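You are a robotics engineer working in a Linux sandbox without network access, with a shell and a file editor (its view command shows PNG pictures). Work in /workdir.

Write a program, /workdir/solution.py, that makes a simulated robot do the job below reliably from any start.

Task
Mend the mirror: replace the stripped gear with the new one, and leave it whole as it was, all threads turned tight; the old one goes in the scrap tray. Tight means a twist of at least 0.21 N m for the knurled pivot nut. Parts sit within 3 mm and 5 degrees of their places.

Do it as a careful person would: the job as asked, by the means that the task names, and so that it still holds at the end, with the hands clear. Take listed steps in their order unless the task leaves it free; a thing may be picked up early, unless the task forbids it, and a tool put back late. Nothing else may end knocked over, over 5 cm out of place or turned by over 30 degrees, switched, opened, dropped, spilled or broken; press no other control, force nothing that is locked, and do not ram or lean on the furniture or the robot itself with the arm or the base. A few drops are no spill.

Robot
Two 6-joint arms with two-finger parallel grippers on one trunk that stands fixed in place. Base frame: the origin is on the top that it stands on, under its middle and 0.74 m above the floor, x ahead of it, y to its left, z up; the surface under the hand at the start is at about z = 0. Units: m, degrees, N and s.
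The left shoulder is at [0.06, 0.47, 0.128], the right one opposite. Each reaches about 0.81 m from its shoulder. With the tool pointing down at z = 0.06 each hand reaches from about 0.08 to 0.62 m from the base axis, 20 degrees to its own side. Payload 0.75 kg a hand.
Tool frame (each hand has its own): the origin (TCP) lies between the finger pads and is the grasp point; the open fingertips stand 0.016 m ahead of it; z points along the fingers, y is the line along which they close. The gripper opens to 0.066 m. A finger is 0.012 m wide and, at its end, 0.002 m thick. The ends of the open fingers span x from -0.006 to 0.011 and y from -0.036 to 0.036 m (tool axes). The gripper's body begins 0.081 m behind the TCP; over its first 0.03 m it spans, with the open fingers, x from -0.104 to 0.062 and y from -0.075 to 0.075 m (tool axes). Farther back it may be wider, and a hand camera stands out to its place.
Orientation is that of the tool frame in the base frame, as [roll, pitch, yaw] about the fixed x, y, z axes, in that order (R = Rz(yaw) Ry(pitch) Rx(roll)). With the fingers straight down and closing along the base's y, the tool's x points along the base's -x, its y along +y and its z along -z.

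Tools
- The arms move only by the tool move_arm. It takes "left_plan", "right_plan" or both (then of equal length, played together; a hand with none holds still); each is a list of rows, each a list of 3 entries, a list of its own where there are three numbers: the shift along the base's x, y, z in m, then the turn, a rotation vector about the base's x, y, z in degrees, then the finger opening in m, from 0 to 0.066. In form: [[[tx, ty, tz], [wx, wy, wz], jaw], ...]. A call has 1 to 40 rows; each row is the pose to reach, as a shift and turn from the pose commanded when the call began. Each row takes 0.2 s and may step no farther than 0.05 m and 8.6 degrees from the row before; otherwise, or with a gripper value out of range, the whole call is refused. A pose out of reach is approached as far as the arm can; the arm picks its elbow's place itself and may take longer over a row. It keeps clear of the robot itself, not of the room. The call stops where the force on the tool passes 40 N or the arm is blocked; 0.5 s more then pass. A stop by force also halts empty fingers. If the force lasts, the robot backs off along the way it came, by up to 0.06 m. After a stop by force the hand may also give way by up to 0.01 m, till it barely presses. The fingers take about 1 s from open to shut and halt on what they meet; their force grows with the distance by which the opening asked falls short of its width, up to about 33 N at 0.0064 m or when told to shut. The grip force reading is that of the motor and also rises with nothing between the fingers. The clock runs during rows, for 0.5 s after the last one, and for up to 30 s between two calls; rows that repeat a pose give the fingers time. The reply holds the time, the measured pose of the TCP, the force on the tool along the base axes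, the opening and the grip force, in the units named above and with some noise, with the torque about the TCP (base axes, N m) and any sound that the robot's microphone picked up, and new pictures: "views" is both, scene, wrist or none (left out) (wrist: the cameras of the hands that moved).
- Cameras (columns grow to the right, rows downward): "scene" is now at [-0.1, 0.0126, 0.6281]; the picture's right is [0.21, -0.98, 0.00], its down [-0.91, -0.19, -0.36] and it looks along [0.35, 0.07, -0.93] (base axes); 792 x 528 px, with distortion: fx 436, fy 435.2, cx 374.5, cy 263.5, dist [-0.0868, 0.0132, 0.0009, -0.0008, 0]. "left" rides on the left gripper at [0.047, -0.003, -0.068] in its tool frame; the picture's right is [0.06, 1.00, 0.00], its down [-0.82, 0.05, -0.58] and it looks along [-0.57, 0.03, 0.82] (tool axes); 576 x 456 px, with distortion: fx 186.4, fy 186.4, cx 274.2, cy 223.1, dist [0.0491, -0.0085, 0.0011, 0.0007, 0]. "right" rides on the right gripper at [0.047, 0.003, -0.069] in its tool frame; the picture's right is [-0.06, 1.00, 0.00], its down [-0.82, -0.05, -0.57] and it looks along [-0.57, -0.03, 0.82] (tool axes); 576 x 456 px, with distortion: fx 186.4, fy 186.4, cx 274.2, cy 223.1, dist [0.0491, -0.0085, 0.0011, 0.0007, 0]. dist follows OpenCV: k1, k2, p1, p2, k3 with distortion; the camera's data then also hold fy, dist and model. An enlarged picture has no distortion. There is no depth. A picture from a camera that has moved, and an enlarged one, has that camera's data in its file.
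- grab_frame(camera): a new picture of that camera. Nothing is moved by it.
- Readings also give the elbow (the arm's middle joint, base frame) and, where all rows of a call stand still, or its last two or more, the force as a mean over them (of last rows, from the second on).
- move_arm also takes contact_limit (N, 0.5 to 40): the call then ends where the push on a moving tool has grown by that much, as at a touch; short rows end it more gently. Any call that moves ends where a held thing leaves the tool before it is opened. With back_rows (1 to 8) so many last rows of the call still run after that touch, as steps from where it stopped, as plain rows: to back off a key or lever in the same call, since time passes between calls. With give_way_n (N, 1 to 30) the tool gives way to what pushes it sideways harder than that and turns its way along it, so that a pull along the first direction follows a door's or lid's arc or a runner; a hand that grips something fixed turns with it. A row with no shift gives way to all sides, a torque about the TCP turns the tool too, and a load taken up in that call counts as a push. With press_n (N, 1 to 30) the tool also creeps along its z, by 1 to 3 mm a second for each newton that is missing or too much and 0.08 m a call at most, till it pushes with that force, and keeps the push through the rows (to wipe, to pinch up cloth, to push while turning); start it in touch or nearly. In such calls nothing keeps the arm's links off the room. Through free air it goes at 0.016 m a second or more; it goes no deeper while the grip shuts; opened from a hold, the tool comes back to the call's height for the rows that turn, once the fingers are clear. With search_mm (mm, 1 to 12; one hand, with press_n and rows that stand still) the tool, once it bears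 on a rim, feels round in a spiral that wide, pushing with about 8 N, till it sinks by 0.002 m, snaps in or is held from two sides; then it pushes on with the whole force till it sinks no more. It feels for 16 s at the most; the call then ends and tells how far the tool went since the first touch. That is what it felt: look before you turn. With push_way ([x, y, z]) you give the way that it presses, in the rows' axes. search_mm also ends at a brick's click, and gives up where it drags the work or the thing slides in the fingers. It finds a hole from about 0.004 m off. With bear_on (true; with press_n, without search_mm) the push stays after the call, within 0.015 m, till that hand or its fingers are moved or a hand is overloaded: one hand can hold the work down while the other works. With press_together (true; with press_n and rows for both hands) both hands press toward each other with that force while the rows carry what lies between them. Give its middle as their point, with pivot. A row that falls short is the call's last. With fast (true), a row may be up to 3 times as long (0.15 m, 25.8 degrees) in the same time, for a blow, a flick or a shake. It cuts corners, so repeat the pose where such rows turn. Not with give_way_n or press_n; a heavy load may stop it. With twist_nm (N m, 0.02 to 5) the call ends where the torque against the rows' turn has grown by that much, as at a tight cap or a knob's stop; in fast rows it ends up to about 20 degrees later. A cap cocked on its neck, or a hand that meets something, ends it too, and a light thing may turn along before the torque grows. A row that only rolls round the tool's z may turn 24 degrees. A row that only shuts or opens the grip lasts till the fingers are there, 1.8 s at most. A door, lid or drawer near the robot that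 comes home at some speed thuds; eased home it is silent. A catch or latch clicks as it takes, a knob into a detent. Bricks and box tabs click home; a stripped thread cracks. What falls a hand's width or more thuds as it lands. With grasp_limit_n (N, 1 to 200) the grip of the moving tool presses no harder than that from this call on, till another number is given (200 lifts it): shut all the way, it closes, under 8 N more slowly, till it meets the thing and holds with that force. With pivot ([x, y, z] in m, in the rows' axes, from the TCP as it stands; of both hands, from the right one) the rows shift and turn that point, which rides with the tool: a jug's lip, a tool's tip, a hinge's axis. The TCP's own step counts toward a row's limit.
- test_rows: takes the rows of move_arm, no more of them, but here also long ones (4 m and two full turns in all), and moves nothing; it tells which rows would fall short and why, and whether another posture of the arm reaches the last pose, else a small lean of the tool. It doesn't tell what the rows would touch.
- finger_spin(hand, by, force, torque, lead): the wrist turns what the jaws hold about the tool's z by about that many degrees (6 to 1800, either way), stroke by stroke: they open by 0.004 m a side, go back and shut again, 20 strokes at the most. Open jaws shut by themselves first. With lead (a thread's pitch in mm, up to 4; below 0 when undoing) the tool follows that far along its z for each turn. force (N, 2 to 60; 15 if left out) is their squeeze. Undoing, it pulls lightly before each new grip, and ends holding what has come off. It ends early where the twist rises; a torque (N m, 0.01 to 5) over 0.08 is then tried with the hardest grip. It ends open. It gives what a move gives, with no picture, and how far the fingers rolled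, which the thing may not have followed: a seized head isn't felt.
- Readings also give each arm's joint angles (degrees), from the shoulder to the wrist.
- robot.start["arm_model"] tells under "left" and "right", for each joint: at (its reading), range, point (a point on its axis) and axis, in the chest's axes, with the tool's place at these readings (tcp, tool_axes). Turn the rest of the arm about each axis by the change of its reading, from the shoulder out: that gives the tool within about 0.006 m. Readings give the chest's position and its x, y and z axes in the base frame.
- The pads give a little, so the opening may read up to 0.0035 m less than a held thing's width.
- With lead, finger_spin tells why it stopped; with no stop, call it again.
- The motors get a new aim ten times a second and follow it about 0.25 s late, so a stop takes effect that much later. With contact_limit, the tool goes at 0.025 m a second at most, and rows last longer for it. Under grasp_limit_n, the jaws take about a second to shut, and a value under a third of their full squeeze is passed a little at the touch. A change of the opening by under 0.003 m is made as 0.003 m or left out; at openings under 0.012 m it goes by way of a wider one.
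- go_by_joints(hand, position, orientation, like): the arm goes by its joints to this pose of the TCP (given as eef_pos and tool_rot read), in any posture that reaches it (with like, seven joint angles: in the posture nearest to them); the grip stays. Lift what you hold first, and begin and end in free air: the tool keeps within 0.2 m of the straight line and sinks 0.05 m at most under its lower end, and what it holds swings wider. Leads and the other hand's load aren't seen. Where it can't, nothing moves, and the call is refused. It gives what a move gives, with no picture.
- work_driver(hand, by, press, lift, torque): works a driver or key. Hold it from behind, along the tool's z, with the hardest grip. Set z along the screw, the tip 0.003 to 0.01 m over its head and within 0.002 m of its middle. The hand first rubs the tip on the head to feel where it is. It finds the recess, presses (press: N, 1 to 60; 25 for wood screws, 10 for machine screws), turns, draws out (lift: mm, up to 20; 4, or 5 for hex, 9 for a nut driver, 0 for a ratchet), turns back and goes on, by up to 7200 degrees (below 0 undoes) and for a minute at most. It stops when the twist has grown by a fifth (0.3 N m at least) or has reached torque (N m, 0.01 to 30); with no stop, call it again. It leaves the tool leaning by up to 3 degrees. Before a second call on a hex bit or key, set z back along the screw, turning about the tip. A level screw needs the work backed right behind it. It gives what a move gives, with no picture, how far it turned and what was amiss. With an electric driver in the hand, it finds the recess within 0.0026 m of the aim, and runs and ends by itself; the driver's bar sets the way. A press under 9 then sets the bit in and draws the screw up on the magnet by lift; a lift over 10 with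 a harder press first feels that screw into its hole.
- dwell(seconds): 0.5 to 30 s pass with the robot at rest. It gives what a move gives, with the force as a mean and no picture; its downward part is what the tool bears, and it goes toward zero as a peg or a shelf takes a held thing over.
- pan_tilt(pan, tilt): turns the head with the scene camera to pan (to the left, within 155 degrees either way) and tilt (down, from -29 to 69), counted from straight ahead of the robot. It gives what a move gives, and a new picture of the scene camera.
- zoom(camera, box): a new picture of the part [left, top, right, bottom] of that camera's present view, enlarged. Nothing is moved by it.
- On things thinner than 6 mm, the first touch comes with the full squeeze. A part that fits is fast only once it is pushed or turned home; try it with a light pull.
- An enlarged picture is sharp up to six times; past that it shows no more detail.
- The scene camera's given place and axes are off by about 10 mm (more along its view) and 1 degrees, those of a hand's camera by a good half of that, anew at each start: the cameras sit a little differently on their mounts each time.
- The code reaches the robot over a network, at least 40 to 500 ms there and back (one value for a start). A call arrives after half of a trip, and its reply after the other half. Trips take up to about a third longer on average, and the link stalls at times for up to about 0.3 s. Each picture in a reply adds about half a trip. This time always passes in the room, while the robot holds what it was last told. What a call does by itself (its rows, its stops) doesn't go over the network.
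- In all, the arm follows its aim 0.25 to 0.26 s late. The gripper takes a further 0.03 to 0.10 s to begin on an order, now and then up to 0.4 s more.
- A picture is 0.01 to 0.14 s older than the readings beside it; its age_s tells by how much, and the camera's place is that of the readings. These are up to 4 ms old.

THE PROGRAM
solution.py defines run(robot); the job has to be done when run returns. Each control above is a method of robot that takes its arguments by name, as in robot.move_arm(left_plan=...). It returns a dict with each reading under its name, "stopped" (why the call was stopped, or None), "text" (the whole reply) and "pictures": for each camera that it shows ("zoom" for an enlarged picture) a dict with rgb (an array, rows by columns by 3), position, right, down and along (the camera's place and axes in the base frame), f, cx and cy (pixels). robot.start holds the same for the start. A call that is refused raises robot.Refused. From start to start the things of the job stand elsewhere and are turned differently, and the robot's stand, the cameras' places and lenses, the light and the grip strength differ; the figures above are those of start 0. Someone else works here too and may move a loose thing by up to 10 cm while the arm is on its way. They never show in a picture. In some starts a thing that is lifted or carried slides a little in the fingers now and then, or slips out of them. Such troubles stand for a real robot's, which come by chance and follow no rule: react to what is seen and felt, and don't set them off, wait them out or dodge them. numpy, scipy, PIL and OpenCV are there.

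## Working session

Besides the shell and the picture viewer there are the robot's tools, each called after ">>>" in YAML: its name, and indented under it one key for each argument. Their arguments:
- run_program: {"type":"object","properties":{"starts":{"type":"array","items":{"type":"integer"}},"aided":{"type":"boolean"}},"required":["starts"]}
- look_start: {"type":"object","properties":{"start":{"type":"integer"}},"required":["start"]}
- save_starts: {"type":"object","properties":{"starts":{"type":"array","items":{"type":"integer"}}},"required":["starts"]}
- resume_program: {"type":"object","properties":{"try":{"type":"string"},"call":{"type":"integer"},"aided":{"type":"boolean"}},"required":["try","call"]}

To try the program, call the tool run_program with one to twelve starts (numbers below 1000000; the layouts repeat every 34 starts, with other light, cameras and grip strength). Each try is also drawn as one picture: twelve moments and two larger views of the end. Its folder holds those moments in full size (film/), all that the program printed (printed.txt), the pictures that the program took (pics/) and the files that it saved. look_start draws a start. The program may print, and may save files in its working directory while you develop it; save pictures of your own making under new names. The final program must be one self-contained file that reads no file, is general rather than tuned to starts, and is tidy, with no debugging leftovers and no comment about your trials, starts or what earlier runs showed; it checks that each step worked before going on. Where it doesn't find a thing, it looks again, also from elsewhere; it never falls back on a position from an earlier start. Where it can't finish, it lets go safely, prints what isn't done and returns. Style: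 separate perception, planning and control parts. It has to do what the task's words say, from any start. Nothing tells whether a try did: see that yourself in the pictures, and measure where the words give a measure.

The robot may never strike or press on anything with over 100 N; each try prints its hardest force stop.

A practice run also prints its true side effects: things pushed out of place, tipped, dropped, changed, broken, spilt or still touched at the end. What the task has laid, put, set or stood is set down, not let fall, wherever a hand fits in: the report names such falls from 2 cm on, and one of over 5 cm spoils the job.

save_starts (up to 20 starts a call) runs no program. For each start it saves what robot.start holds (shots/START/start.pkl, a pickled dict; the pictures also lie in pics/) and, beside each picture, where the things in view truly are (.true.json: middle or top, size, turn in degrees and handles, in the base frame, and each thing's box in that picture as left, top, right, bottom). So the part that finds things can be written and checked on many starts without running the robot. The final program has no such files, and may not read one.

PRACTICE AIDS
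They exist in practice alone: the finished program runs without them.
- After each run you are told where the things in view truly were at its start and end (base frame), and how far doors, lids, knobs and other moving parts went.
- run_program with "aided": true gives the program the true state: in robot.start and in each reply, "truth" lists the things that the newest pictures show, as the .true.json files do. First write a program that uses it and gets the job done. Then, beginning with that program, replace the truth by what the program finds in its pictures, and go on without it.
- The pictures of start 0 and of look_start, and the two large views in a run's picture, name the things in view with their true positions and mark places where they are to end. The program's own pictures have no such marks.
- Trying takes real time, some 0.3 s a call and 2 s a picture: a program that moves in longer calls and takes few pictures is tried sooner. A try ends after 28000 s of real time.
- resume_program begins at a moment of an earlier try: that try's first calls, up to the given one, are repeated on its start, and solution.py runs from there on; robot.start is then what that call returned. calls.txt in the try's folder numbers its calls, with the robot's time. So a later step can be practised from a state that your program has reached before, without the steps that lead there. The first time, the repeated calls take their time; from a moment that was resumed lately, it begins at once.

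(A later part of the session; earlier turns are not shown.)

View /tmp/m0.png

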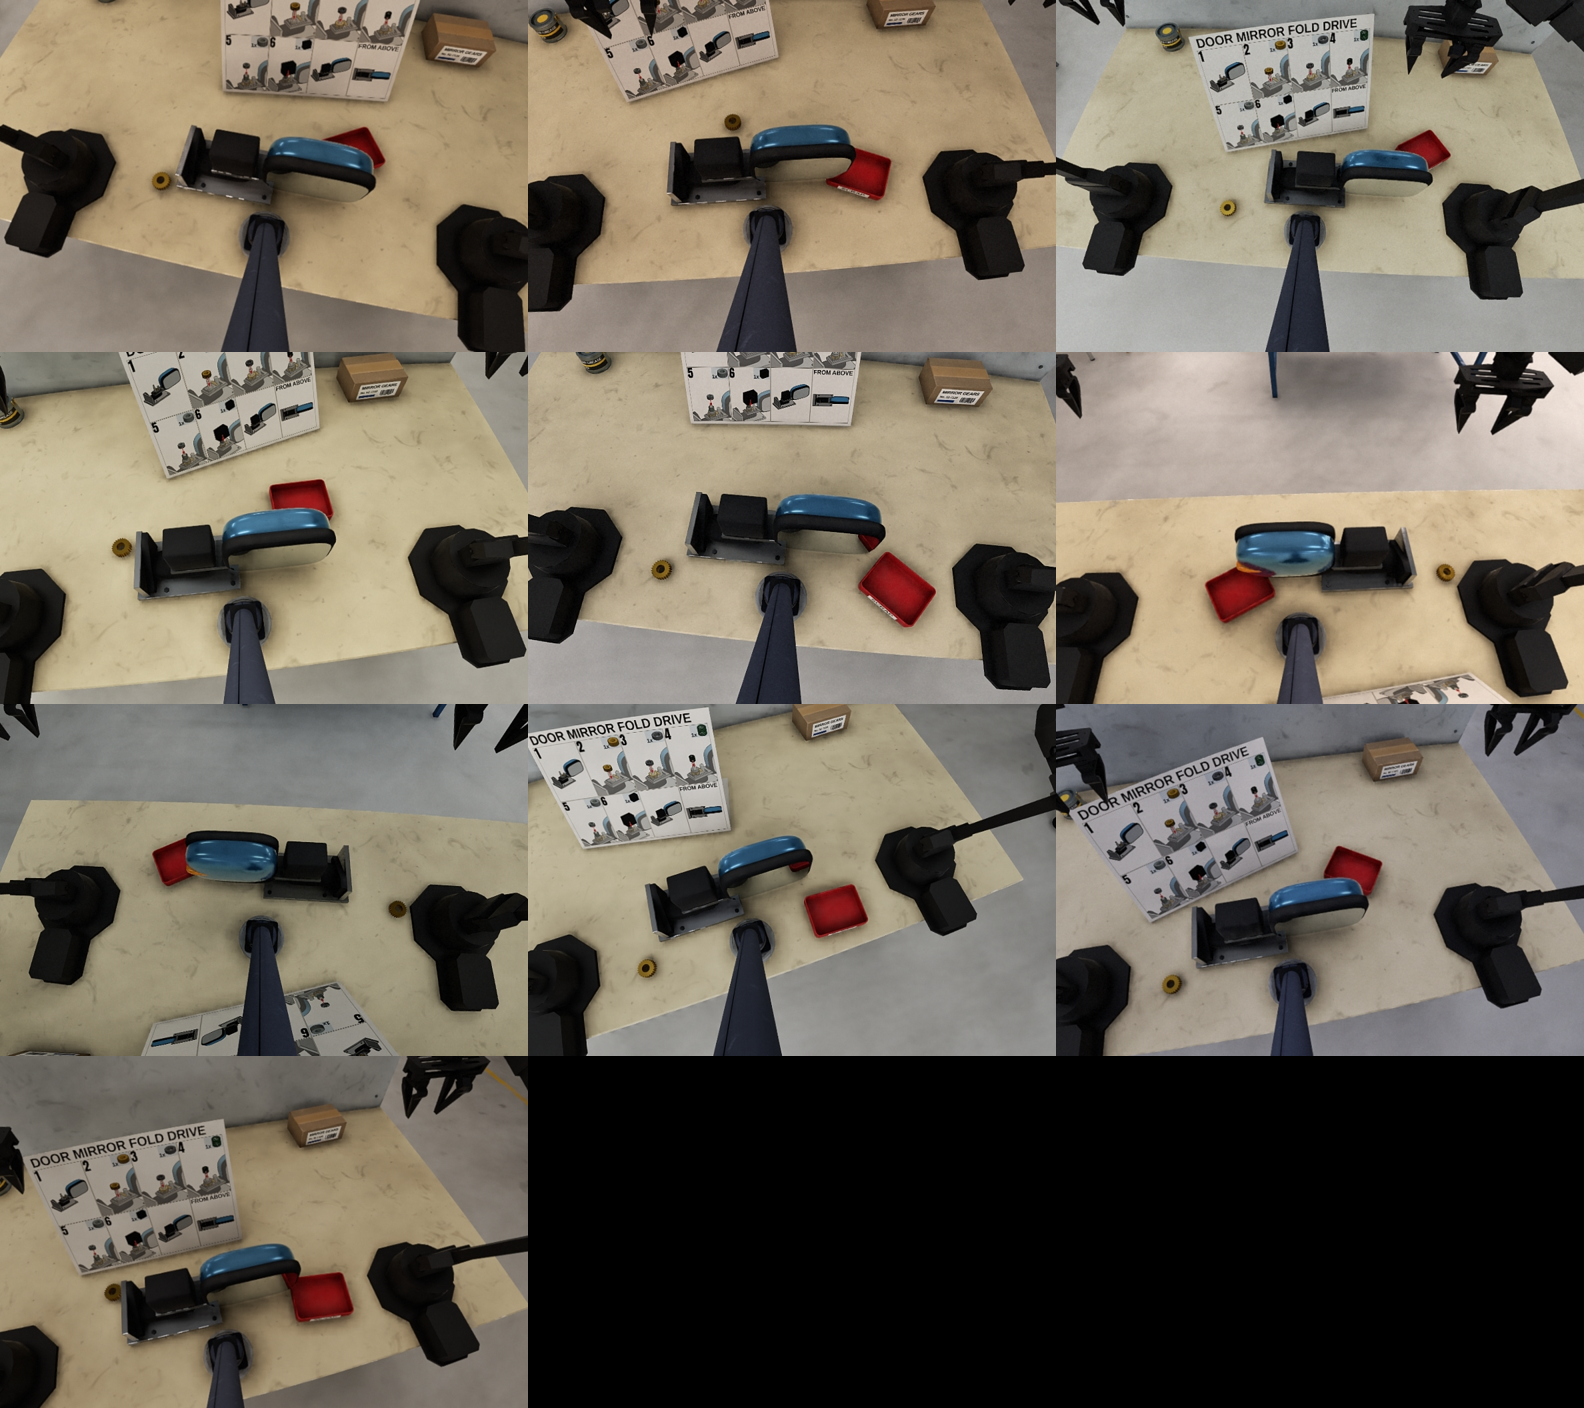

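View /tmp/m1.png

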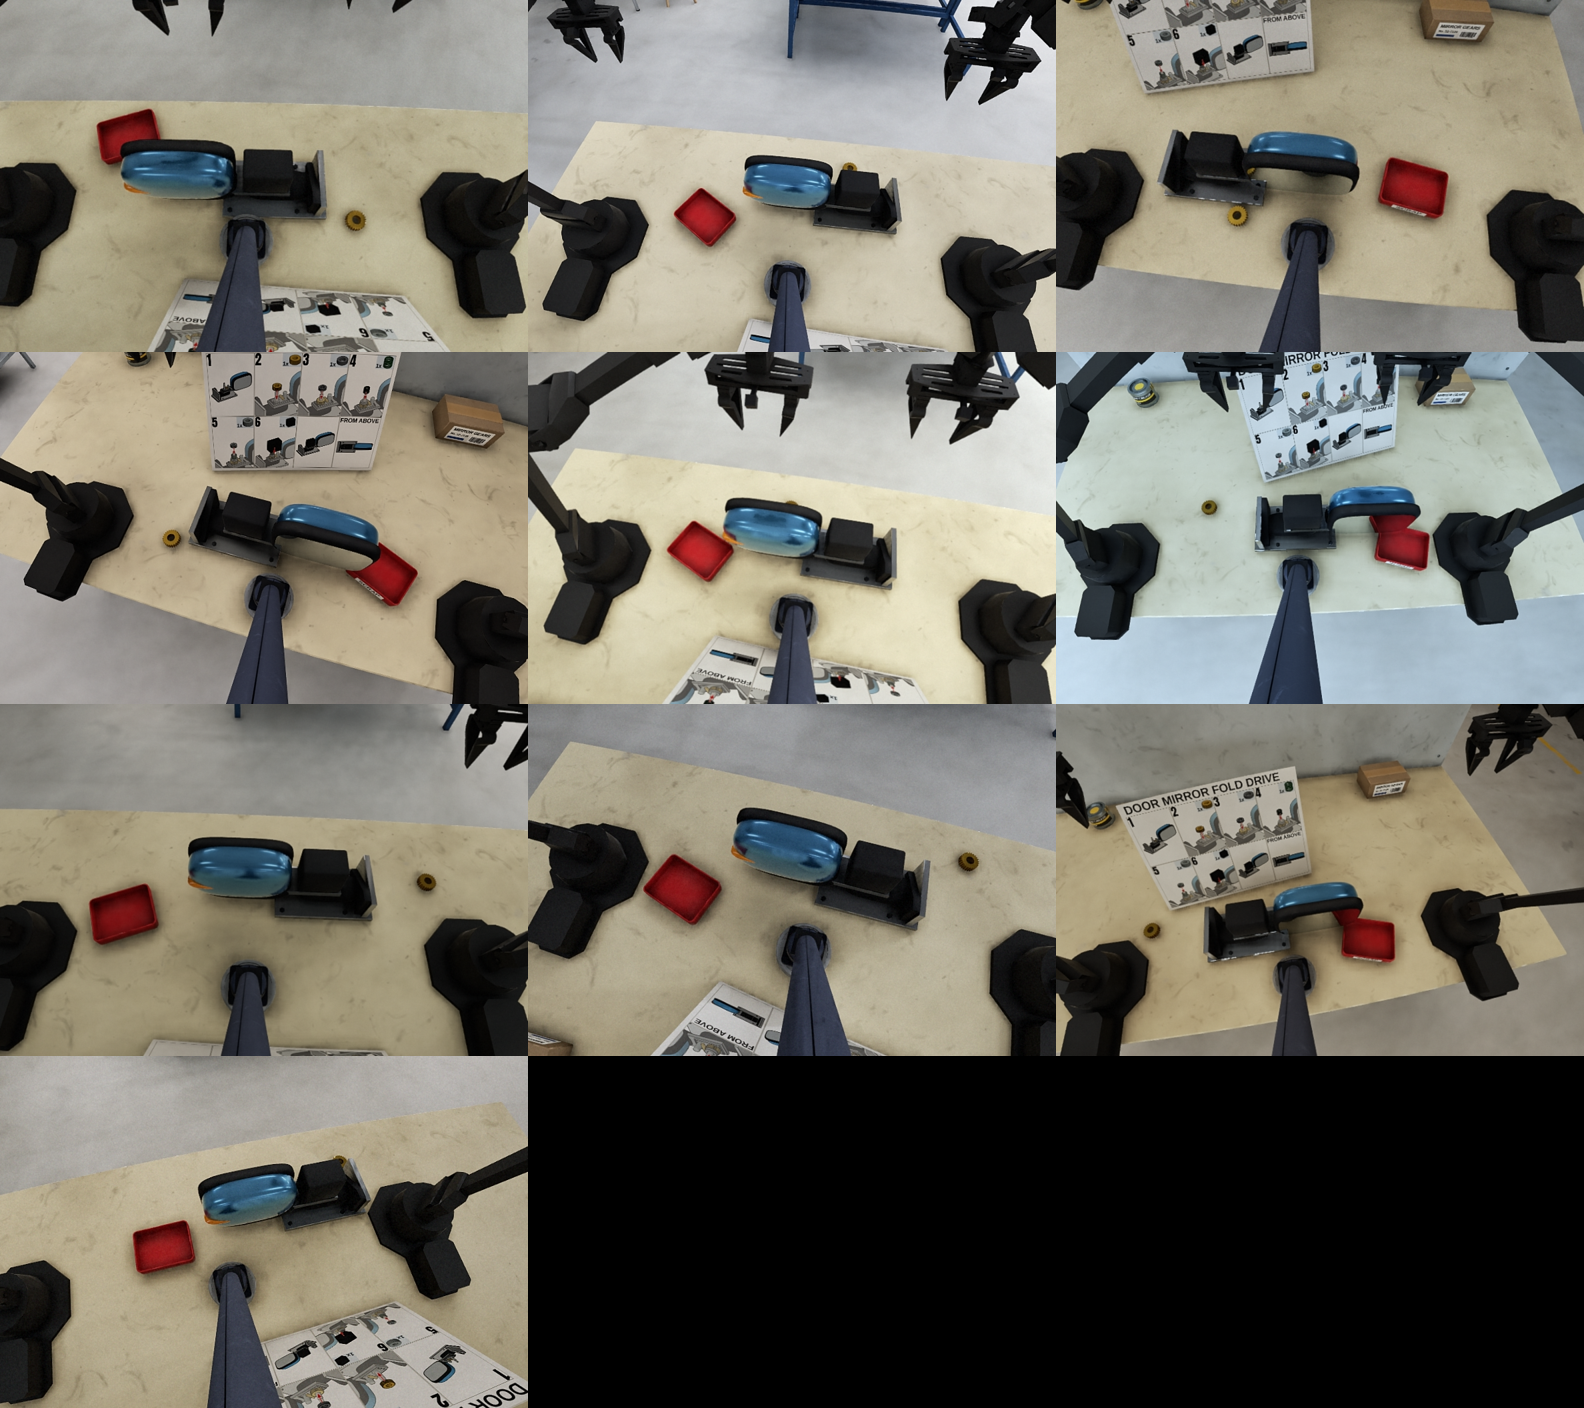

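```bash
cd /workdir; cat > solution.py <<'EOF'
import numpy as np
def run(robot):
    r=robot.pan_tilt(pan=0,tilt=45)
    for box in ([310,190,440,278],[380,180,510,268],[260,270,390,358],[340,260,470,348],[400,250,530,338],[250,200,380,288]):
        r=robot.zoom(camera='scene',box=box)
EOF
```

```text
(no output)
```

>>> run_program:
  starts: [0]

```text
start 0: the program ran to its end; ended at 2 s after 7 calls; force stops 0; side effects: none; picture: runs/003_start0/film.png
truly, at the start (base frame, m): new gear middle [0.078, 0.246, 0.008], turned -74.0 degrees; drive cover middle [0.135, 0.085, 0.101], turned -90.0 degrees; scrap top [0.227, -0.158, 0.004], turned -59.0 degrees; paint tin middle [0.645, 0.62, 0.03], turned -84.0 degrees; parts box middle [0.635, -0.43, 0.035], turned -85.0 degrees
truly, at the end (base frame, m): new gear middle [0.078, 0.246, 0.008], turned -74.0 degrees; drive cover middle [0.135, 0.085, 0.101], turned -90.0 degrees; scrap top [0.227, -0.158, 0.004], turned -59.0 degrees; paint tin middle [0.645, 0.62, 0.03], turned -84.0 degrees; parts box middle [0.635, -0.43, 0.035], turned -85.0 degrees
```

```bash
cd /workdir; python3 -c "
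from PIL import Image
W=Image.new('RGB',(792*2,524*2))
for i,k in enumerate([2,3,4,6]):
    W.paste(Image.open(f'runs/003_start0/pics/00{k}_zoom.png'),((i%2)*792,(i//2)*524))
W.save('/tmp/b.png')"
```

```text
(no output)
```

View /tmp/b.png

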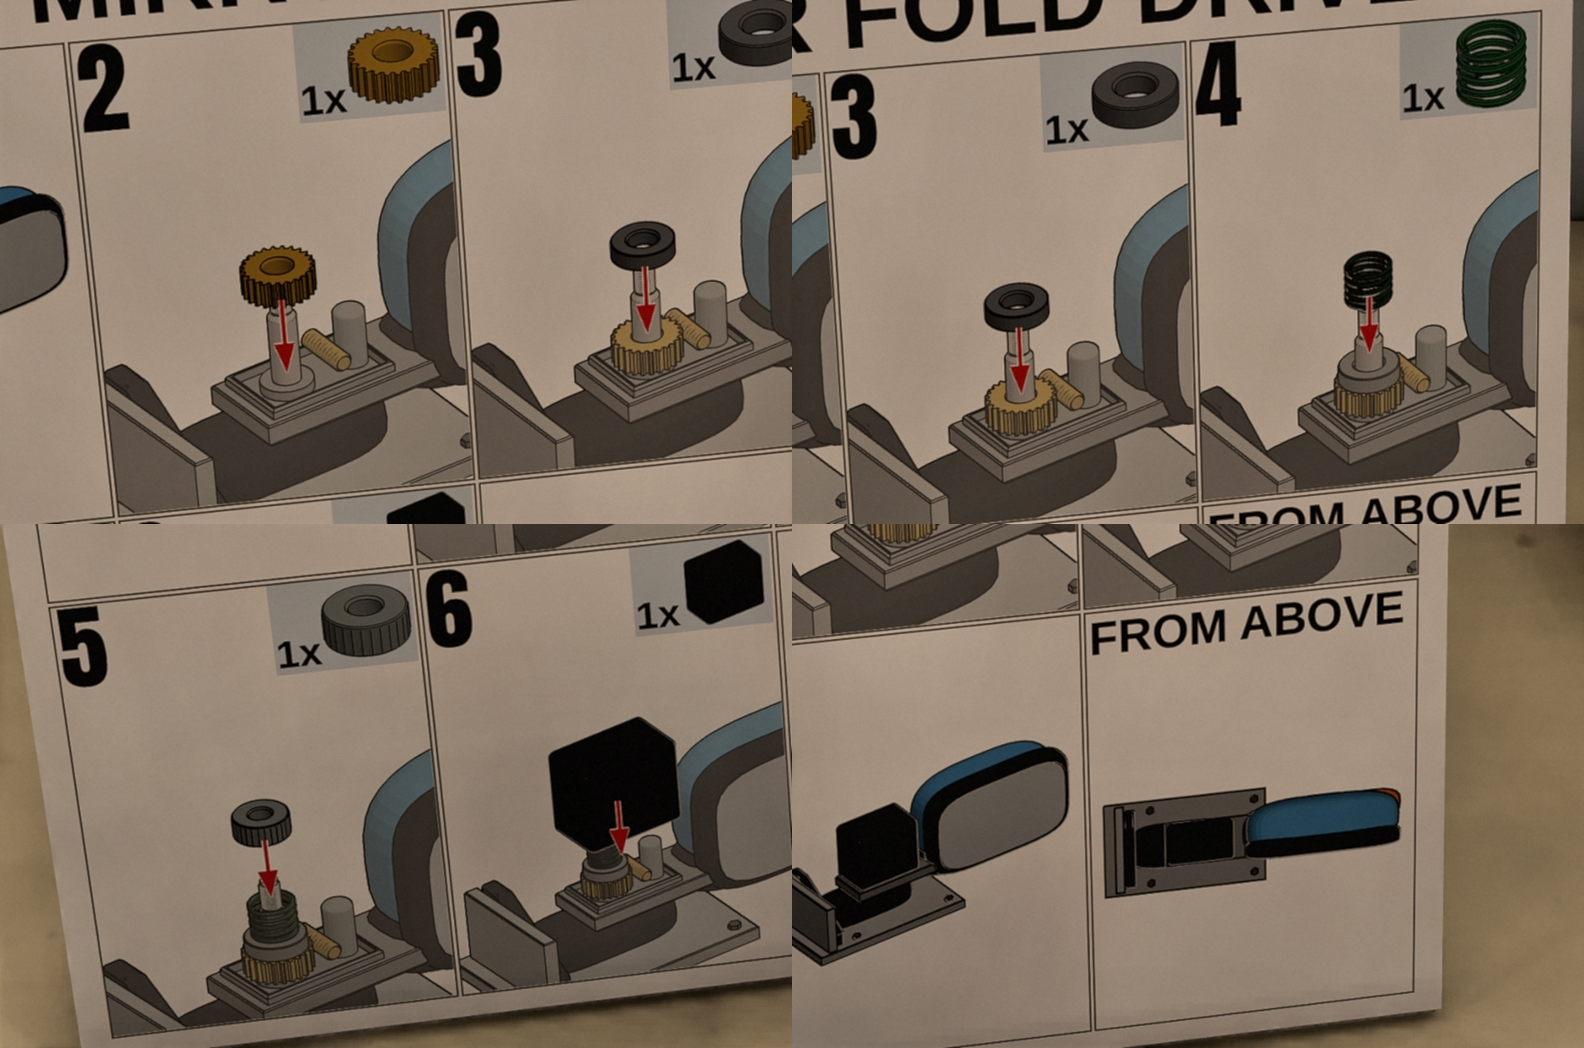

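```bash
mkdir -p /workdir/dev; cd /workdir
cat > dev/lib0.py <<'EOF'
import numpy as np, pickle
from scipy.spatial.transform import Rotation as Rot
np.set_printoptions(precision=4, suppress=True, linewidth=200)
LOG=[]
def rpy(v): return Rot.from_euler('xyz',v,degrees=True).as_matrix()
def down(az):
    "tool down, tool x pointing to azimuth az"
    a=np.radians(az); x=np.array([np.cos(a),np.sin(a),0]); z=np.array([0,0,-1.]); return np.c_[x,np.cross(z,x),z]
def rv(R): return Rot.from_matrix(R).as_rotvec(degrees=True)
class Bot:
    def __init__(s,robot):
        s.robot=robot; s.last=robot.start; s.jaw={'left':.066,'right':.066}
        s.cmd={h:s.pose(h) for h in ('left','right')}
    def pose(s,h): return np.array(s.last[h+'_eef_pos']),rpy(s.last[h+'_tool_rot'])
    def call(s,name,**k):
        r=getattr(s.robot,name)(**k)
        LOG.append((name,k,{a:b for a,b in r.items() if a!='pictures'}))
        if 'left_eef_pos' in r: s.last=r
        return r
    def show(s,h,tag=''):
        r=s.last; p,R=s.pose(h); c,C=s.cmd[h]
        print(tag,'t',r['clock'],'p',p,'err mm',np.round((p-c)*1e3,1),'rot',np.round(rv(R@C.T),1),'F',r[h+'_contact_force'],'T',r[h+'_ft_torque'],'gap',r[h+'_finger_gap'],r[h+'_gripper_force'],'q',r[h+'_joint angles'],r['stopped'])
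    def go(s,h,p=None,R=None,jaw=None,step=.03,astep=7,hold=1,tag='',**k):
        c,C=s.cmd[h]
        p=c if p is None else np.array(p,float); R=C if R is None else R
        if jaw is not None: s.jaw[h]=jaw
        d=p-c; w=rv(R@C.T)
        n=int(max(1,np.ceil(np.linalg.norm(d)/step),np.ceil(np.linalg.norm(w)/astep)))
        n=min(n,40-hold)
        rows=[[list(d*min(1,(i+1)/n)),list(w*min(1,(i+1)/n)),s.jaw[h]] for i in range(n+hold)]
        r=s.call('move_arm',**{h+'_plan':rows},**k)
        s.cmd[h]=(p,R); s.show(h,tag)
        return r
    def settle(s,h,p,R,n=3,tag='settle'):
        for i in range(n):
            m,M=s.pose(h); c,C=s.cmd[h]
            s.go(h,c+(np.array(p)-m),R@M.T@C,tag=tag)
    def truth(s):
        for t in s.last.get('truth',[]):
            if t['name'] not in('paint tin','parts box','leaflet'): print('   ',t)
def save(): pickle.dump(LOG,open('log.pkl','wb'))
EOF
cat > dev/e1.py <<'EOF'
def run(robot):
    b=Bot(robot); h='left'
    b.call('pan_tilt',pan=20,tilt=60)
    b.go(h,[.25,.25,.30],down(135))
    b.go(h,[.25,.15,.25],down(90),views='both')
    b.call('zoom',camera='scene',box=[200,0,600,266])
    b.go(h,[.25,.15,.25],down(180),views='both')
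    b.call('zoom',camera='scene',box=[200,0,600,266])
    b.go(h,[.25,.15,.25],down(90))
    b.go(h,[.135,.085,.25],down(90),views='both')
    b.settle(h,[.135,.085,.25],down(90))
    b.go(h,[.135,.085,.18],down(90),views='both')
    b.settle(h,[.135,.085,.18],down(90))
    b.call('grab_frame',camera='left')
    b.truth()
    save()
EOF
cat dev/lib0.py dev/e1.py > solution.py
```

```text
(no output)
```

>>> run_program:
  starts: [0]
  aided: true

```text
start 0: the program ran to its end; ended at 22 s after 16 calls; force stops 0; side effects: none; picture: runs/004_start0/film.png
truly, at the start (base frame, m): new gear middle [0.078, 0.246, 0.008], turned -74.0 degrees; drive cover middle [0.135, 0.085, 0.101], turned -90.0 degrees; scrap top [0.227, -0.158, 0.004], turned -59.0 degrees; paint tin middle [0.645, 0.62, 0.03], turned -84.0 degrees; parts box middle [0.635, -0.43, 0.035], turned -85.0 degrees
truly, at the end (base frame, m): new gear middle [0.078, 0.246, 0.008], turned -74.0 degrees; drive cover middle [0.135, 0.085, 0.101], turned -90.0 degrees; scrap top [0.227, -0.158, 0.004], turned -59.0 degrees; scrap tray middle [0.227, -0.158, 0.014], turned -59.0 degrees; leaflet middle [0.467, -0.024, 0.133], turned -82.0 degrees; parts box middle [0.635, -0.43, 0.035], turned -85.0 degrees
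] rot [0.2 0.8 0.3] F [-3.9, 7.0, -3.6] T [0.25, 0.08, 0.01] gap 0.0659 0.0 q [58.8, 2.7, 0.0, 82.9, 0.5, 95.1, -30.8] None
 t 9.1 p [0.2485 0.1509 0.2493] err mm [-1.5  0.9 -0.7] rot [ 0.9 -0.3 -0.1] F [-4.8, 8.1, -6.2] T [-0.21, -0.19, 0.02] gap 0.0659 0.2 q [59.8, 2.7, 0.0, 82.7, -0.7, 95.3, 59.6] None
 t 12.7 p [0.2485 0.149  0.2492] err mm [-1.5 -1.  -0.8] rot [-0.   0.3  0.3] F [0.4, 0.2, 0.1] T [-0.03, -0.12, 0.03] gap 0.0659 0.0 q [59.5, 2.7, 0.0, 82.6, 0.2, 94.8, -30.3] None
 t 14.5 p [0.1332 0.0861 0.2484] err mm [-1.8  1.1 -1.6] rot [-0.1  0.2 -0.2] F [-1.7, 9.2, -5.3] T [-0.27, -0.03, -0.04] gap 0.0659 0.1 q [79.1, 6.3, 0.0, 78.2, 0.2, 95.5, -11.2] None
settle t 15.5 p [0.1336 0.0845 0.2503] err mm [-3.2  0.6 -1.3] rot [-0.2  0.4 -0.4] F [-2.4, 9.7, -5.6] T [-0.3, -0.04, 0.03] gap 0.0659 0.1 q [79.1, 6.7, 0.0, 77.4, 0.2, 95.9, -11.2] None
settle t 16.5 p [0.1359 0.0845 0.2501] err mm [-2.3  0.1 -1.2] rot [-0.   0.6 -0.3] F [-1.8, 4.4, -2.2] T [-0.08, 0.06, -0.02] gap 0.0659 0.1 q [78.8, 6.9, 0.0, 77.1, 0.2, 96.2, -11.2] None
settle t 17.5 p [0.1359 0.0845 0.2501] err mm [-1.4 -0.4 -1.1] rot [ 0.2  0.8 -0.2] F [-1.0, -1.7, 1.8] T [0.05, 0.08, -0.06] gap 0.0659 0.1 q [78.8, 6.9, 0.0, 77.1, 0.1, 96.2, -11.1] None
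 t 18.9 p [0.1348 0.0866 0.1774] err mm [-0.2  1.6 -2.6] rot [0.4 0.3 0.2] F [0.5, -6.2, 2.8] T [0.27, 0.02, -0.02] gap 0.0659 0.0 q [78.9, 6.9, 0.0, 91.1, 0.2, 82.5, -11.0] None
settle t 19.9 p [0.1348 0.0866 0.1774] err mm [-0.4  3.2 -5.2] rot [0.8 0.5 0.2] F [0.3, 1.6, -3.1] T [-0.27, 0.02, 0.06] gap 0.0659 0.1 q [78.9, 6.9, 0.0, 91.1, 0.1, 82.5, -11.1] None
settle t 20.9 p [0.1355 0.0849 0.1799] err mm [ 0.1  3.1 -5.3] rot [0.9 0.4 0.2] F [-0.8, 3.4, -4.0] T [-0.18, 0.06, -0.01] gap 0.0659 0.1 q [78.9, 6.9, 0.0, 90.6, -0.1, 82.6, -11.1] None
settle t 21.9 p [0.1355 0.0847 0.1802] err mm [ 0.6  2.8 -5.1] rot [0.9 0.3 0.2] F [-0.9, 3.6, -5.5] T [-0.24, 0.01, 0.02] gap 0.0659 0.1 q [79.0, 6.9, 0.0, 90.6, -0.1, 82.6, -11.1] None
    {'name': 'new gear', 'centre': [0.078, 0.246, 0.008], 'size': [0.04, 0.04, 0.015], 'yaw': -74.0, 'tilt': 0, 'foot_top_z': [0.0, 0.015]}
    {'name': 'drive cover', 'centre': [0.135, 0.085, 0.101], 'size': [0.086, 0.056, 0.077], 'yaw': -90.0, 'tilt': 0, 'foot_top_z': [0.062, 0.14]}
    {'name': 'scrap', 'top': [0.227, -0.158, 0.004], 'size': [0.124, 0.094], 'yaw': -59.0}
    {'name': 'scrap tray', 'centre': [0.227, -0.158, 0.014], 'size': [0.13, 0.1, 0.028], 'yaw': -59.0, 'tilt': 0, 'foot_top_z': [0.0, 0.028]}
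```

```bash
cd /workdir; ls runs/004_start0 runs/004_start0/pics | grep -v json; cat > dev/mont.py <<'EOF'
import sys
from PIL import Image, ImageDraw
# usage: mont.py out cols width files...
out,cols,w=sys.argv[1],int(sys.argv[2]),int(sys.argv[3]); fs=sys.argv[4:]
ims=[Image.open(f).convert('RGB') for f in fs]
ims=[im.resize((w,int(im.height*w/im.width)),Image.LANCZOS) for im in ims]
h=max(im.height for im in ims); rows=(len(ims)+cols-1)//cols
W=Image.new('RGB',(w*cols,h*rows))
for i,im in enumerate(ims):
    ImageDraw.Draw(im).text((3,3),'/'.join(fs[i].split('/')[-3:]).replace('/pics',''),fill=(0,255,0))
    W.paste(im,((i%cols)*w,(i//cols)*h))
W.save(out)
EOF
cd runs/004_start0/pics; python3 /workdir/dev/mont.py /tmp/m.png 2 700 *_zoom.png $(ls *_left.png | tail -2)
```

```text
runs/004_start0:
calls.txt
film
film.png
log.pkl
pics
printed.txt
solution.py

runs/004_start0/pics:
000_left.png
000_right.png
000_scene.png
001_scene.png
003_left.png
003_scene.png
004_zoom.png
005_left.png
005_scene.png
006_zoom.png
008_left.png
008_scene.png
012_left.png
012_scene.png
016_left.png
```

View /tmp/m.png

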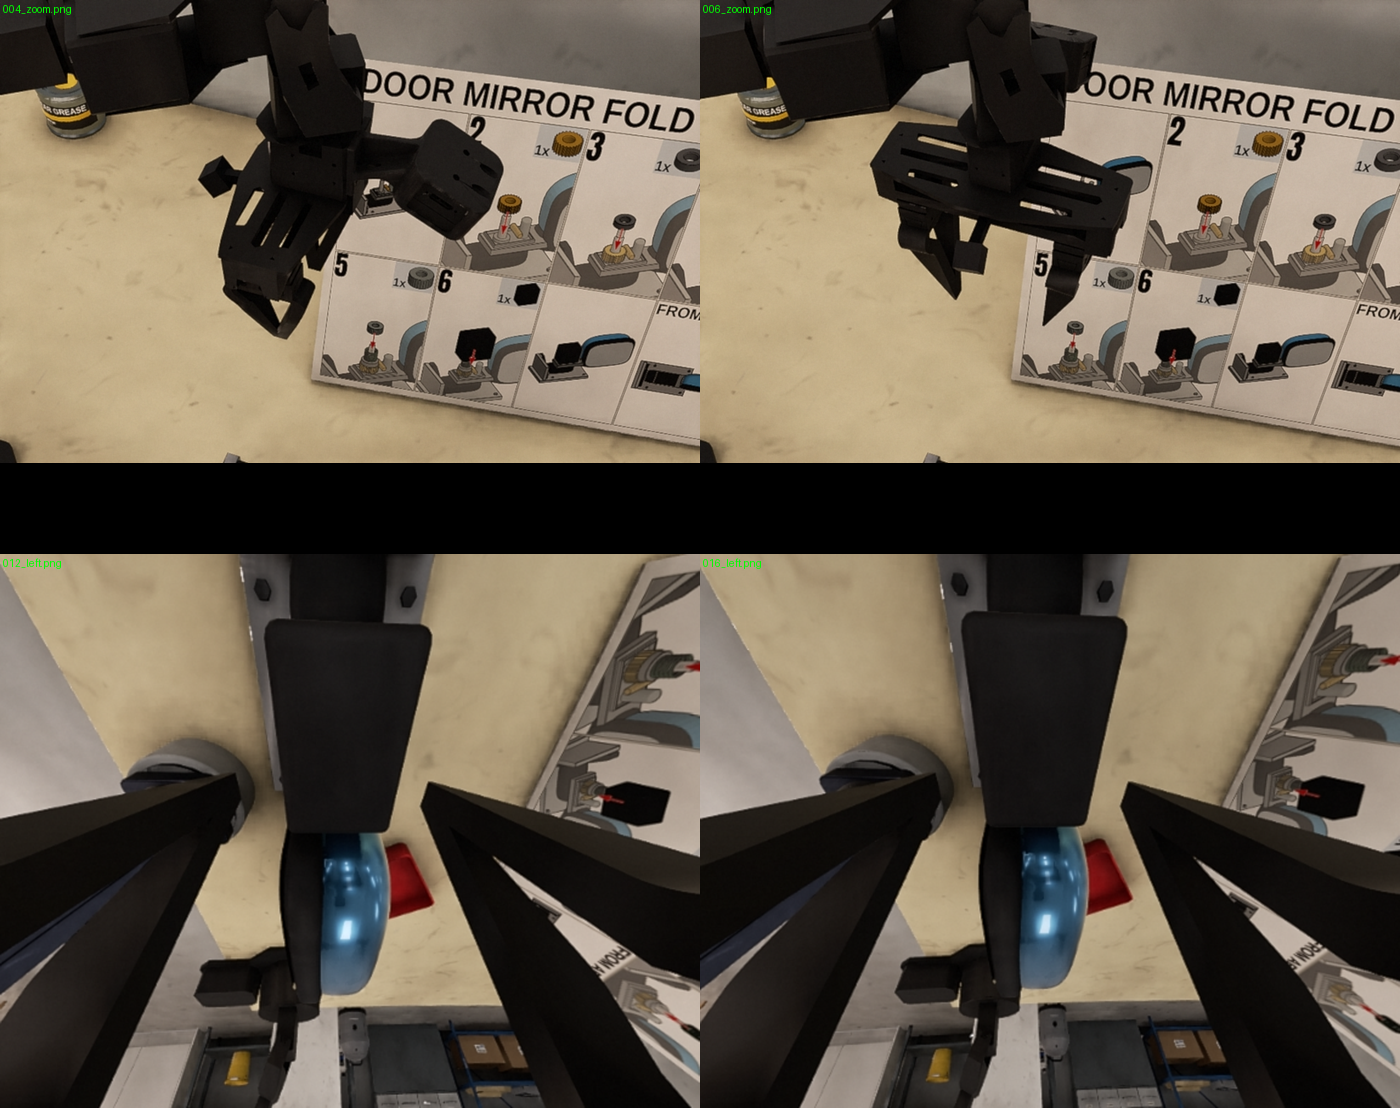

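```bash
cd /workdir; cat > dev/e2.py <<'EOF'
def run(robot):
    b=Bot(robot); h='left'
    b.call('pan_tilt',pan=20,tilt=65)
    b.go(h,[.25,.25,.30],down(135))
    b.go(h,[.135,.085,.25],down(90))
    b.go(h,[.135,.085,.17],down(90),views='wrist')
    b.go(h,[.134,.085,.125],down(90),step=.01,views='both',contact_limit=15)
    b.go(h,jaw=0.0,views='wrist',grasp_limit_n=25)
    for z in (.13,.135,.14,.15,.17):
        b.go(h,[.134,.085,z],step=.003,tag='lift')
    b.go(h,[.134,.085,.24],step=.01,views='both')
    b.truth()
    b.go(h,[.27,.25,.24],step=.02)
    b.go(h,[.27,.25,.08],step=.02,views='both')
    b.truth()
    b.go(h,[.27,.25,.055],step=.004,contact_limit=6)
    b.go(h,jaw=.066,views='both')
    b.truth()
    p,R=b.pose(h); b.cmd[h]=(p,R)
    b.go(h,p+[0,0,.18],down(90))
    b.call('grab_frame',camera='scene')
    b.truth()
    b.call('zoom',camera='scene',box=[340,190,472,278])
    for y,z in((.1,.25),(.1,.2),(.1,.17)):
        b.go(h,[.135,y,z],down(90),views='wrist')
    b.call('zoom',camera='left',box=[170,80,400,260])
    b.truth()
    save()
EOF
cat dev/lib0.py dev/e2.py > solution.py
```

```text
(no output)
```

>>> run_program:
  starts: [0]
  aided: true

```text
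start 0: the program ran to its end; ended at 36 s after 23 calls; force stops 0; side effects: none; picture: runs/005_start0/film.png
truly, at the start (base frame, m): new gear middle [0.078, 0.246, 0.008], turned -74.0 degrees; drive cover middle [0.135, 0.085, 0.101], turned -90.0 degrees; scrap top [0.227, -0.158, 0.004], turned -59.0 degrees; paint tin middle [0.645, 0.62, 0.03], turned -84.0 degrees; parts box middle [0.635, -0.43, 0.035], turned -85.0 degrees
truly, at the end (base frame, m): new gear middle [0.078, 0.246, 0.008], turned -74.0 degrees; thrust ring middle [0.135, 0.1, 0.088], turned -90.0 degrees; pivot spring middle [0.135, 0.1, 0.105], turned -90.0 degrees; knurled pivot nut middle [0.135, 0.1, 0.124], turned -90.0 degrees; drive cover middle [0.267, 0.251, 0.039], turned -91.0 degrees; stripped gear middle [0.135, 0.1, 0.076], turned -90.0 degrees; scrap top [0.227, -0.158, 0.004], turned -59.0 degrees; scrap tray middle [0.227, -0.158, 0.014], turned -59.0 degrees; leaflet middle [0.467, -0.024, 0.133], turned -82.0 degrees; parts box middle [0.635, -0.43, 0.035], turned -85.0 degrees
ot_top_z': [0.0, 0.015]}
    {'name': 'thrust ring', 'centre': [0.135, 0.1, 0.088], 'size': [0.036, 0.036, 0.01], 'yaw': -90.0, 'tilt': 0, 'foot_top_z': [0.083, 0.093]}
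    {'name': 'pivot spring', 'centre': [0.135, 0.1, 0.105], 'size': [0.028, 0.028, 0.024], 'yaw': -90.0, 'tilt': 0, 'foot_top_z': [0.093, 0.117]}
    {'name': 'knurled pivot nut', 'centre': [0.135, 0.1, 0.124], 'size': [0.032, 0.032, 0.014], 'yaw': -90.0, 'tilt': 0, 'foot_top_z': [0.117, 0.131]}
    {'name': 'drive cover', 'centre': [0.267, 0.251, 0.039], 'size': [0.086, 0.056, 0.077], 'yaw': -91.0, 'tilt': 0, 'foot_top_z': [0.0, 0.077]}
    {'name': 'stripped gear', 'centre': [0.135, 0.1, 0.076], 'size': [0.04, 0.04, 0.015], 'yaw': -90.0, 'tilt': 0, 'foot_top_z': [0.068, 0.083]}
    {'name': 'scrap', 'top': [0.227, -0.158, 0.004], 'size': [0.124, 0.094], 'yaw': -59.0}
 t 33.8 p [0.1344 0.1002 0.2487] err mm [-0.6  0.2 -1.3] rot [ 0.7 -0.1  0.2] F [-2.5, 8.4, -4.9] T [-0.27, 0.0, -0.03] gap 0.0659 0.0 q [78.7, 4.1, 0.0, 81.1, -0.3, 95.6, -11.2] None
 t 35.0 p [0.1345 0.1012 0.2014] err mm [-0.5  1.2  1.4] rot [ 1.  -0.1  0.2] F [1.6, -6.7, 3.7] T [0.26, 0.14, -0.06] gap 0.0659 0.0 q [78.7, 4.1, 0.0, 90.1, -0.3, 86.8, -11.1] None
 t 36.0 p [0.1344 0.1024 0.1731] err mm [-0.6  2.4  3.1] rot [ 0.5 -0.2  0.2] F [-0.3, -1.8, 3.8] T [0.22, 0.11, 0.0] gap 0.0659 0.1 q [78.7, 4.1, 0.0, 95.6, -0.3, 80.8, -11.1] None
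    {'name': 'new gear', 'centre': [0.078, 0.246, 0.008], 'size': [0.04, 0.04, 0.015], 'yaw': -74.0, 'tilt': 0, 'foot_top_z': [0.0, 0.015]}
    {'name': 'thrust ring', 'centre': [0.135, 0.1, 0.088], 'size': [0.036, 0.036, 0.01], 'yaw': -90.0, 'tilt': 0, 'foot_top_z': [0.083, 0.093]}
    {'name': 'pivot spring', 'centre': [0.135, 0.1, 0.105], 'size': [0.028, 0.028, 0.024], 'yaw': -90.0, 'tilt': 0, 'foot_top_z': [0.093, 0.117]}
    {'name': 'knurled pivot nut', 'centre': [0.135, 0.1, 0.124], 'size': [0.032, 0.032, 0.014], 'yaw': -90.0, 'tilt': 0, 'foot_top_z': [0.117, 0.131]}
    {'name': 'drive cover', 'centre': [0.267, 0.251, 0.039], 'size': [0.086, 0.056, 0.077], 'yaw': -91.0, 'tilt': 0, 'foot_top_z': [0.0, 0.077]}
    {'name': 'stripped gear', 'centre': [0.135, 0.1, 0.076], 'size': [0.04, 0.04, 0.015], 'yaw': -90.0, 'tilt': 0, 'foot_top_z': [0.068, 0.083]}
    {'name': 'scrap', 'top': [0.227, -0.158, 0.004], 'size': [0.124, 0.094], 'yaw': -59.0}
    {'name': 'scrap tray', 'centre': [0.227, -0.158, 0.014], 'size': [0.13, 0.1, 0.028], 'yaw': -59.0, 'tilt': 0, 'foot_top_z': [0.0, 0.028]}
```

```bash
cd /workdir; grep -v "'name'" runs/005_start0/printed.txt | cut -c1-210; grep "drive cover" runs/005_start0/printed.txt | head -3;  cd runs/005_start0/pics; ls *.png | tr '\n' ' '; python3 /workdir/dev/mont.py /tmp/m.png 2 700 *_zoom.png $(ls *_left.png | tail -1) 005_left.png
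```

```text
 t 3.4 p [0.2496 0.2514 0.298 ] err mm [-0.4  1.4 -2. ] rot [-0.2  0.1  0.2] F [-3.8, 5.1, -5.5] T [-0.25, -0.14, -0.05] gap 0.0659 0.0 q [48.9, -12.0, 0.0, 89.7, 0.2, 102.3, 4.1] None
 t 5.6 p [0.136  0.0862 0.2488] err mm [ 1.   1.2 -1.2] rot [0.3 0.5 0. ] F [-1.8, 8.8, -4.1] T [0.26, -0.03, 0.02] gap 0.0659 0.0 q [78.6, 6.7, 0.0, 77.7, 0.4, 96.1, -11.4] None
 t 6.9 p [0.1341 0.0847 0.172 ] err mm [-0.9 -0.3  2. ] rot [-0.4  0.3 -0. ] F [0.2, -2.0, 3.5] T [0.25, 0.16, 0.01] gap 0.0659 0.1 q [78.9, 6.9, 0.0, 92.1, 0.4, 80.7, -11.1] None
 t 9.6 p [0.135  0.0866 0.1281] err mm [1.  1.6 3.1] rot [-0.4  0.1  0.1] F [0.8, -1.2, 3.8] T [0.3, 0.01, -0.03] gap 0.0659 0.1 q [78.8, 8.4, 0.0, 98.7, 0.2, 72.6, -11.2] None
 t 11.2 p [0.1396 0.0868 0.1281] err mm [5.6 1.8 3.1] rot [-0.5 -0.2  0.4] F [3.5, -5.7, 8.8] T [0.33, -0.03, -0.02] gap 0.0554 22.7 q [78.3, 8.4, 0.0, 98.7, -0.1, 72.3, -11.3] None
lift t 12.4 p [0.1396 0.0868 0.1281] err mm [ 5.6  1.8 -1.9] rot [-0.5 -0.2  0.4] F [1.2, 1.3, -5.6] T [-0.39, -0.25, 0.01] gap 0.0554 22.7 q [78.3, 8.4, 0.0, 98.7, -0.1, 72.3, -11.3] None
lift t 13.5 p [0.1387 0.0878 0.1318] err mm [ 4.7  2.8 -3.2] rot [0.1 0.  0.5] F [1.0, 3.8, -3.9] T [-0.43, -0.24, -0.04] gap 0.0554 22.4 q [78.4, 8.4, 0.0, 97.9, -0.1, 73.8, -11.2] None
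lift t 14.7 p [0.1371 0.0889 0.1339] err mm [ 3.1  3.9 -6.1] rot [0.6 0.2 0.5] F [0.3, 2.5, -4.5] T [-0.34, -0.14, 0.02] gap 0.0554 22.4 q [78.5, 8.4, 0.0, 97.5, 0.1, 74.7, -11.0] None
lift t 16.3 p [0.1351 0.0884 0.141 ] err mm [ 1.1  3.4 -9. ] rot [1.1 0.4 0.1] F [0.4, 1.3, -5.2] T [-0.29, -0.07, 0.0] gap 0.0554 22.1 q [78.7, 8.4, 0.0, 96.2, 0.2, 76.6, -11.2] None
lift t 18.5 p [0.1345 0.087  0.1585] err mm [  0.5   2.  -11.5] rot [ 1.3  0.5 -0.1] F [0.9, -2.4, -4.8] T [-0.25, -0.16, -0.03] gap 0.0554 22.1 q [78.9, 8.0, 0.0, 93.2, 0.2, 80.1, -11.3] None
 t 20.6 p [0.1344 0.085  0.2295] err mm [  0.4   0.  -10.5] rot [ 1.3  0.5 -0.1] F [1.1, 0.2, -5.8] T [-0.29, -0.13, -0.05] gap 0.0554 22.6 q [78.9, 7.3, 0.0, 80.6, 0.2, 93.5, -11.2] None
 t 23.7 p [0.2693 0.2482 0.2367] err mm [-0.7 -1.8 -3.3] rot [0.3 1.1 0. ] F [5.5, -5.6, 3.3] T [0.26, 0.12, -0.01] gap 0.0554 22.3 q [46.3, -9.6, 0.0, 99.1, 0.6, 91.6, -43.7] None
 t 26.1 p [0.2674 0.251  0.0817] err mm [-2.6  1.   1.7] rot [-0.5  0.3 -0. ] F [0.5, -1.0, 4.0] T [0.28, 0.13, -0.05] gap 0.0554 22.1 q [46.2, -3.5, 0.0, 123.5, 0.7, 59.9, -44.2] None
 t 28.2 p [0.2687 0.2503 0.0659] err mm [-1.3  0.3 10.9] rot [-0.7  0.3 -0.2] F [-2.6, 1.2, -1.9] T [-0.28, -0.35, -0.02] gap 0.0554 23.0 q [46.0, -1.6, 0.0, 124.8, 0.8, 56.7, -44.6] stopped in row 7 (left hand
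 t 29.3 p [0.2683 0.2507 0.0659] err mm [-1.7  0.7 10.9] rot [-0.6  0.5 -0.3] F [0.2, -1.0, -1.2] T [-0.16, -0.22, -0.04] gap 0.0659 0.1 q [46.0, -1.6, 0.0, 124.8, 0.9, 56.8, -44.8] None
 t 31.4 p [0.2688 0.2497 0.2434] err mm [ 0.5 -1.  -2.5] rot [0.5 0.9 0.1] F [0.1, 0.6, -5.3] T [-0.24, -0.13, -0.02] gap 0.0659 0.1 q [46.4, -9.9, 0.0, 98.1, 0.3, 92.8, -43.6] None
 t 33.8 p [0.1344 0.1002 0.2487] err mm [-0.6  0.2 -1.3] rot [ 0.7 -0.1  0.2] F [-2.5, 8.4, -4.9] T [-0.27, 0.0, -0.03] gap 0.0659 0.0 q [78.7, 4.1, 0.0, 81.1, -0.3, 95.6, -11.2] None
 t 35.0 p [0.1345 0.1012 0.2014] err mm [-0.5  1.2  1.4] rot [ 1.  -0.1  0.2] F [1.6, -6.7, 3.7] T [0.26, 0.14, -0.06] gap 0.0659 0.0 q [78.7, 4.1, 0.0, 90.1, -0.3, 86.8, -11.1] None
 t 36.0 p [0.1344 0.1024 0.1731] err mm [-0.6  2.4  3.1] rot [ 0.5 -0.2  0.2] F [-0.3, -1.8, 3.8] T [0.22, 0.11, 0.0] gap 0.0659 0.1 q [78.7, 4.1, 0.0, 95.6, -0.3, 80.8, -11.1] None
    {'name': 'drive cover', 'centre': [0.13, 0.084, 0.202], 'size': [0.086, 0.056, 0.077], 'yaw': -90.0, 'tilt': 1, 'foot_top_z': [0.162, 0.242]}
    {'name': 'drive cover', 'centre': [0.266, 0.252, 0.054], 'size': [0.086, 0.056, 0.077], 'yaw': -91.0, 'tilt': 1, 'foot_top_z': [0.015, 0.093]}
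    {'name': 'drive cover', 'centre': [0.267, 0.251, 0.039], 'size': [0.086, 0.056, 0.077], 'yaw': -91.0, 'tilt': 0, 'foot_top_z': [0.0, 0.077]}
000_left.png 000_right.png 000_scene.png 001_scene.png 004_left.png 006_left.png 006_scene.png 007_left.png 014_left.png 014_scene.png 016_left.png 016_scene.png 018_left.png 018_scene.png 020_scene.png 021_zoom.png 022_left.png 023_left.png 024_left.png 025_zoom.png Traceback (most recent call last):
  File "/workdir/dev/mont.py", line 5, in <module>
    ims=[Image.open(f).convert('RGB') for f in fs]
         ~~~~~~~~~~^^^
    fp = builtins.open(filename, "rb")
FileNotFoundError: [Errno 2] No such file or directory: '005_left.png'
```

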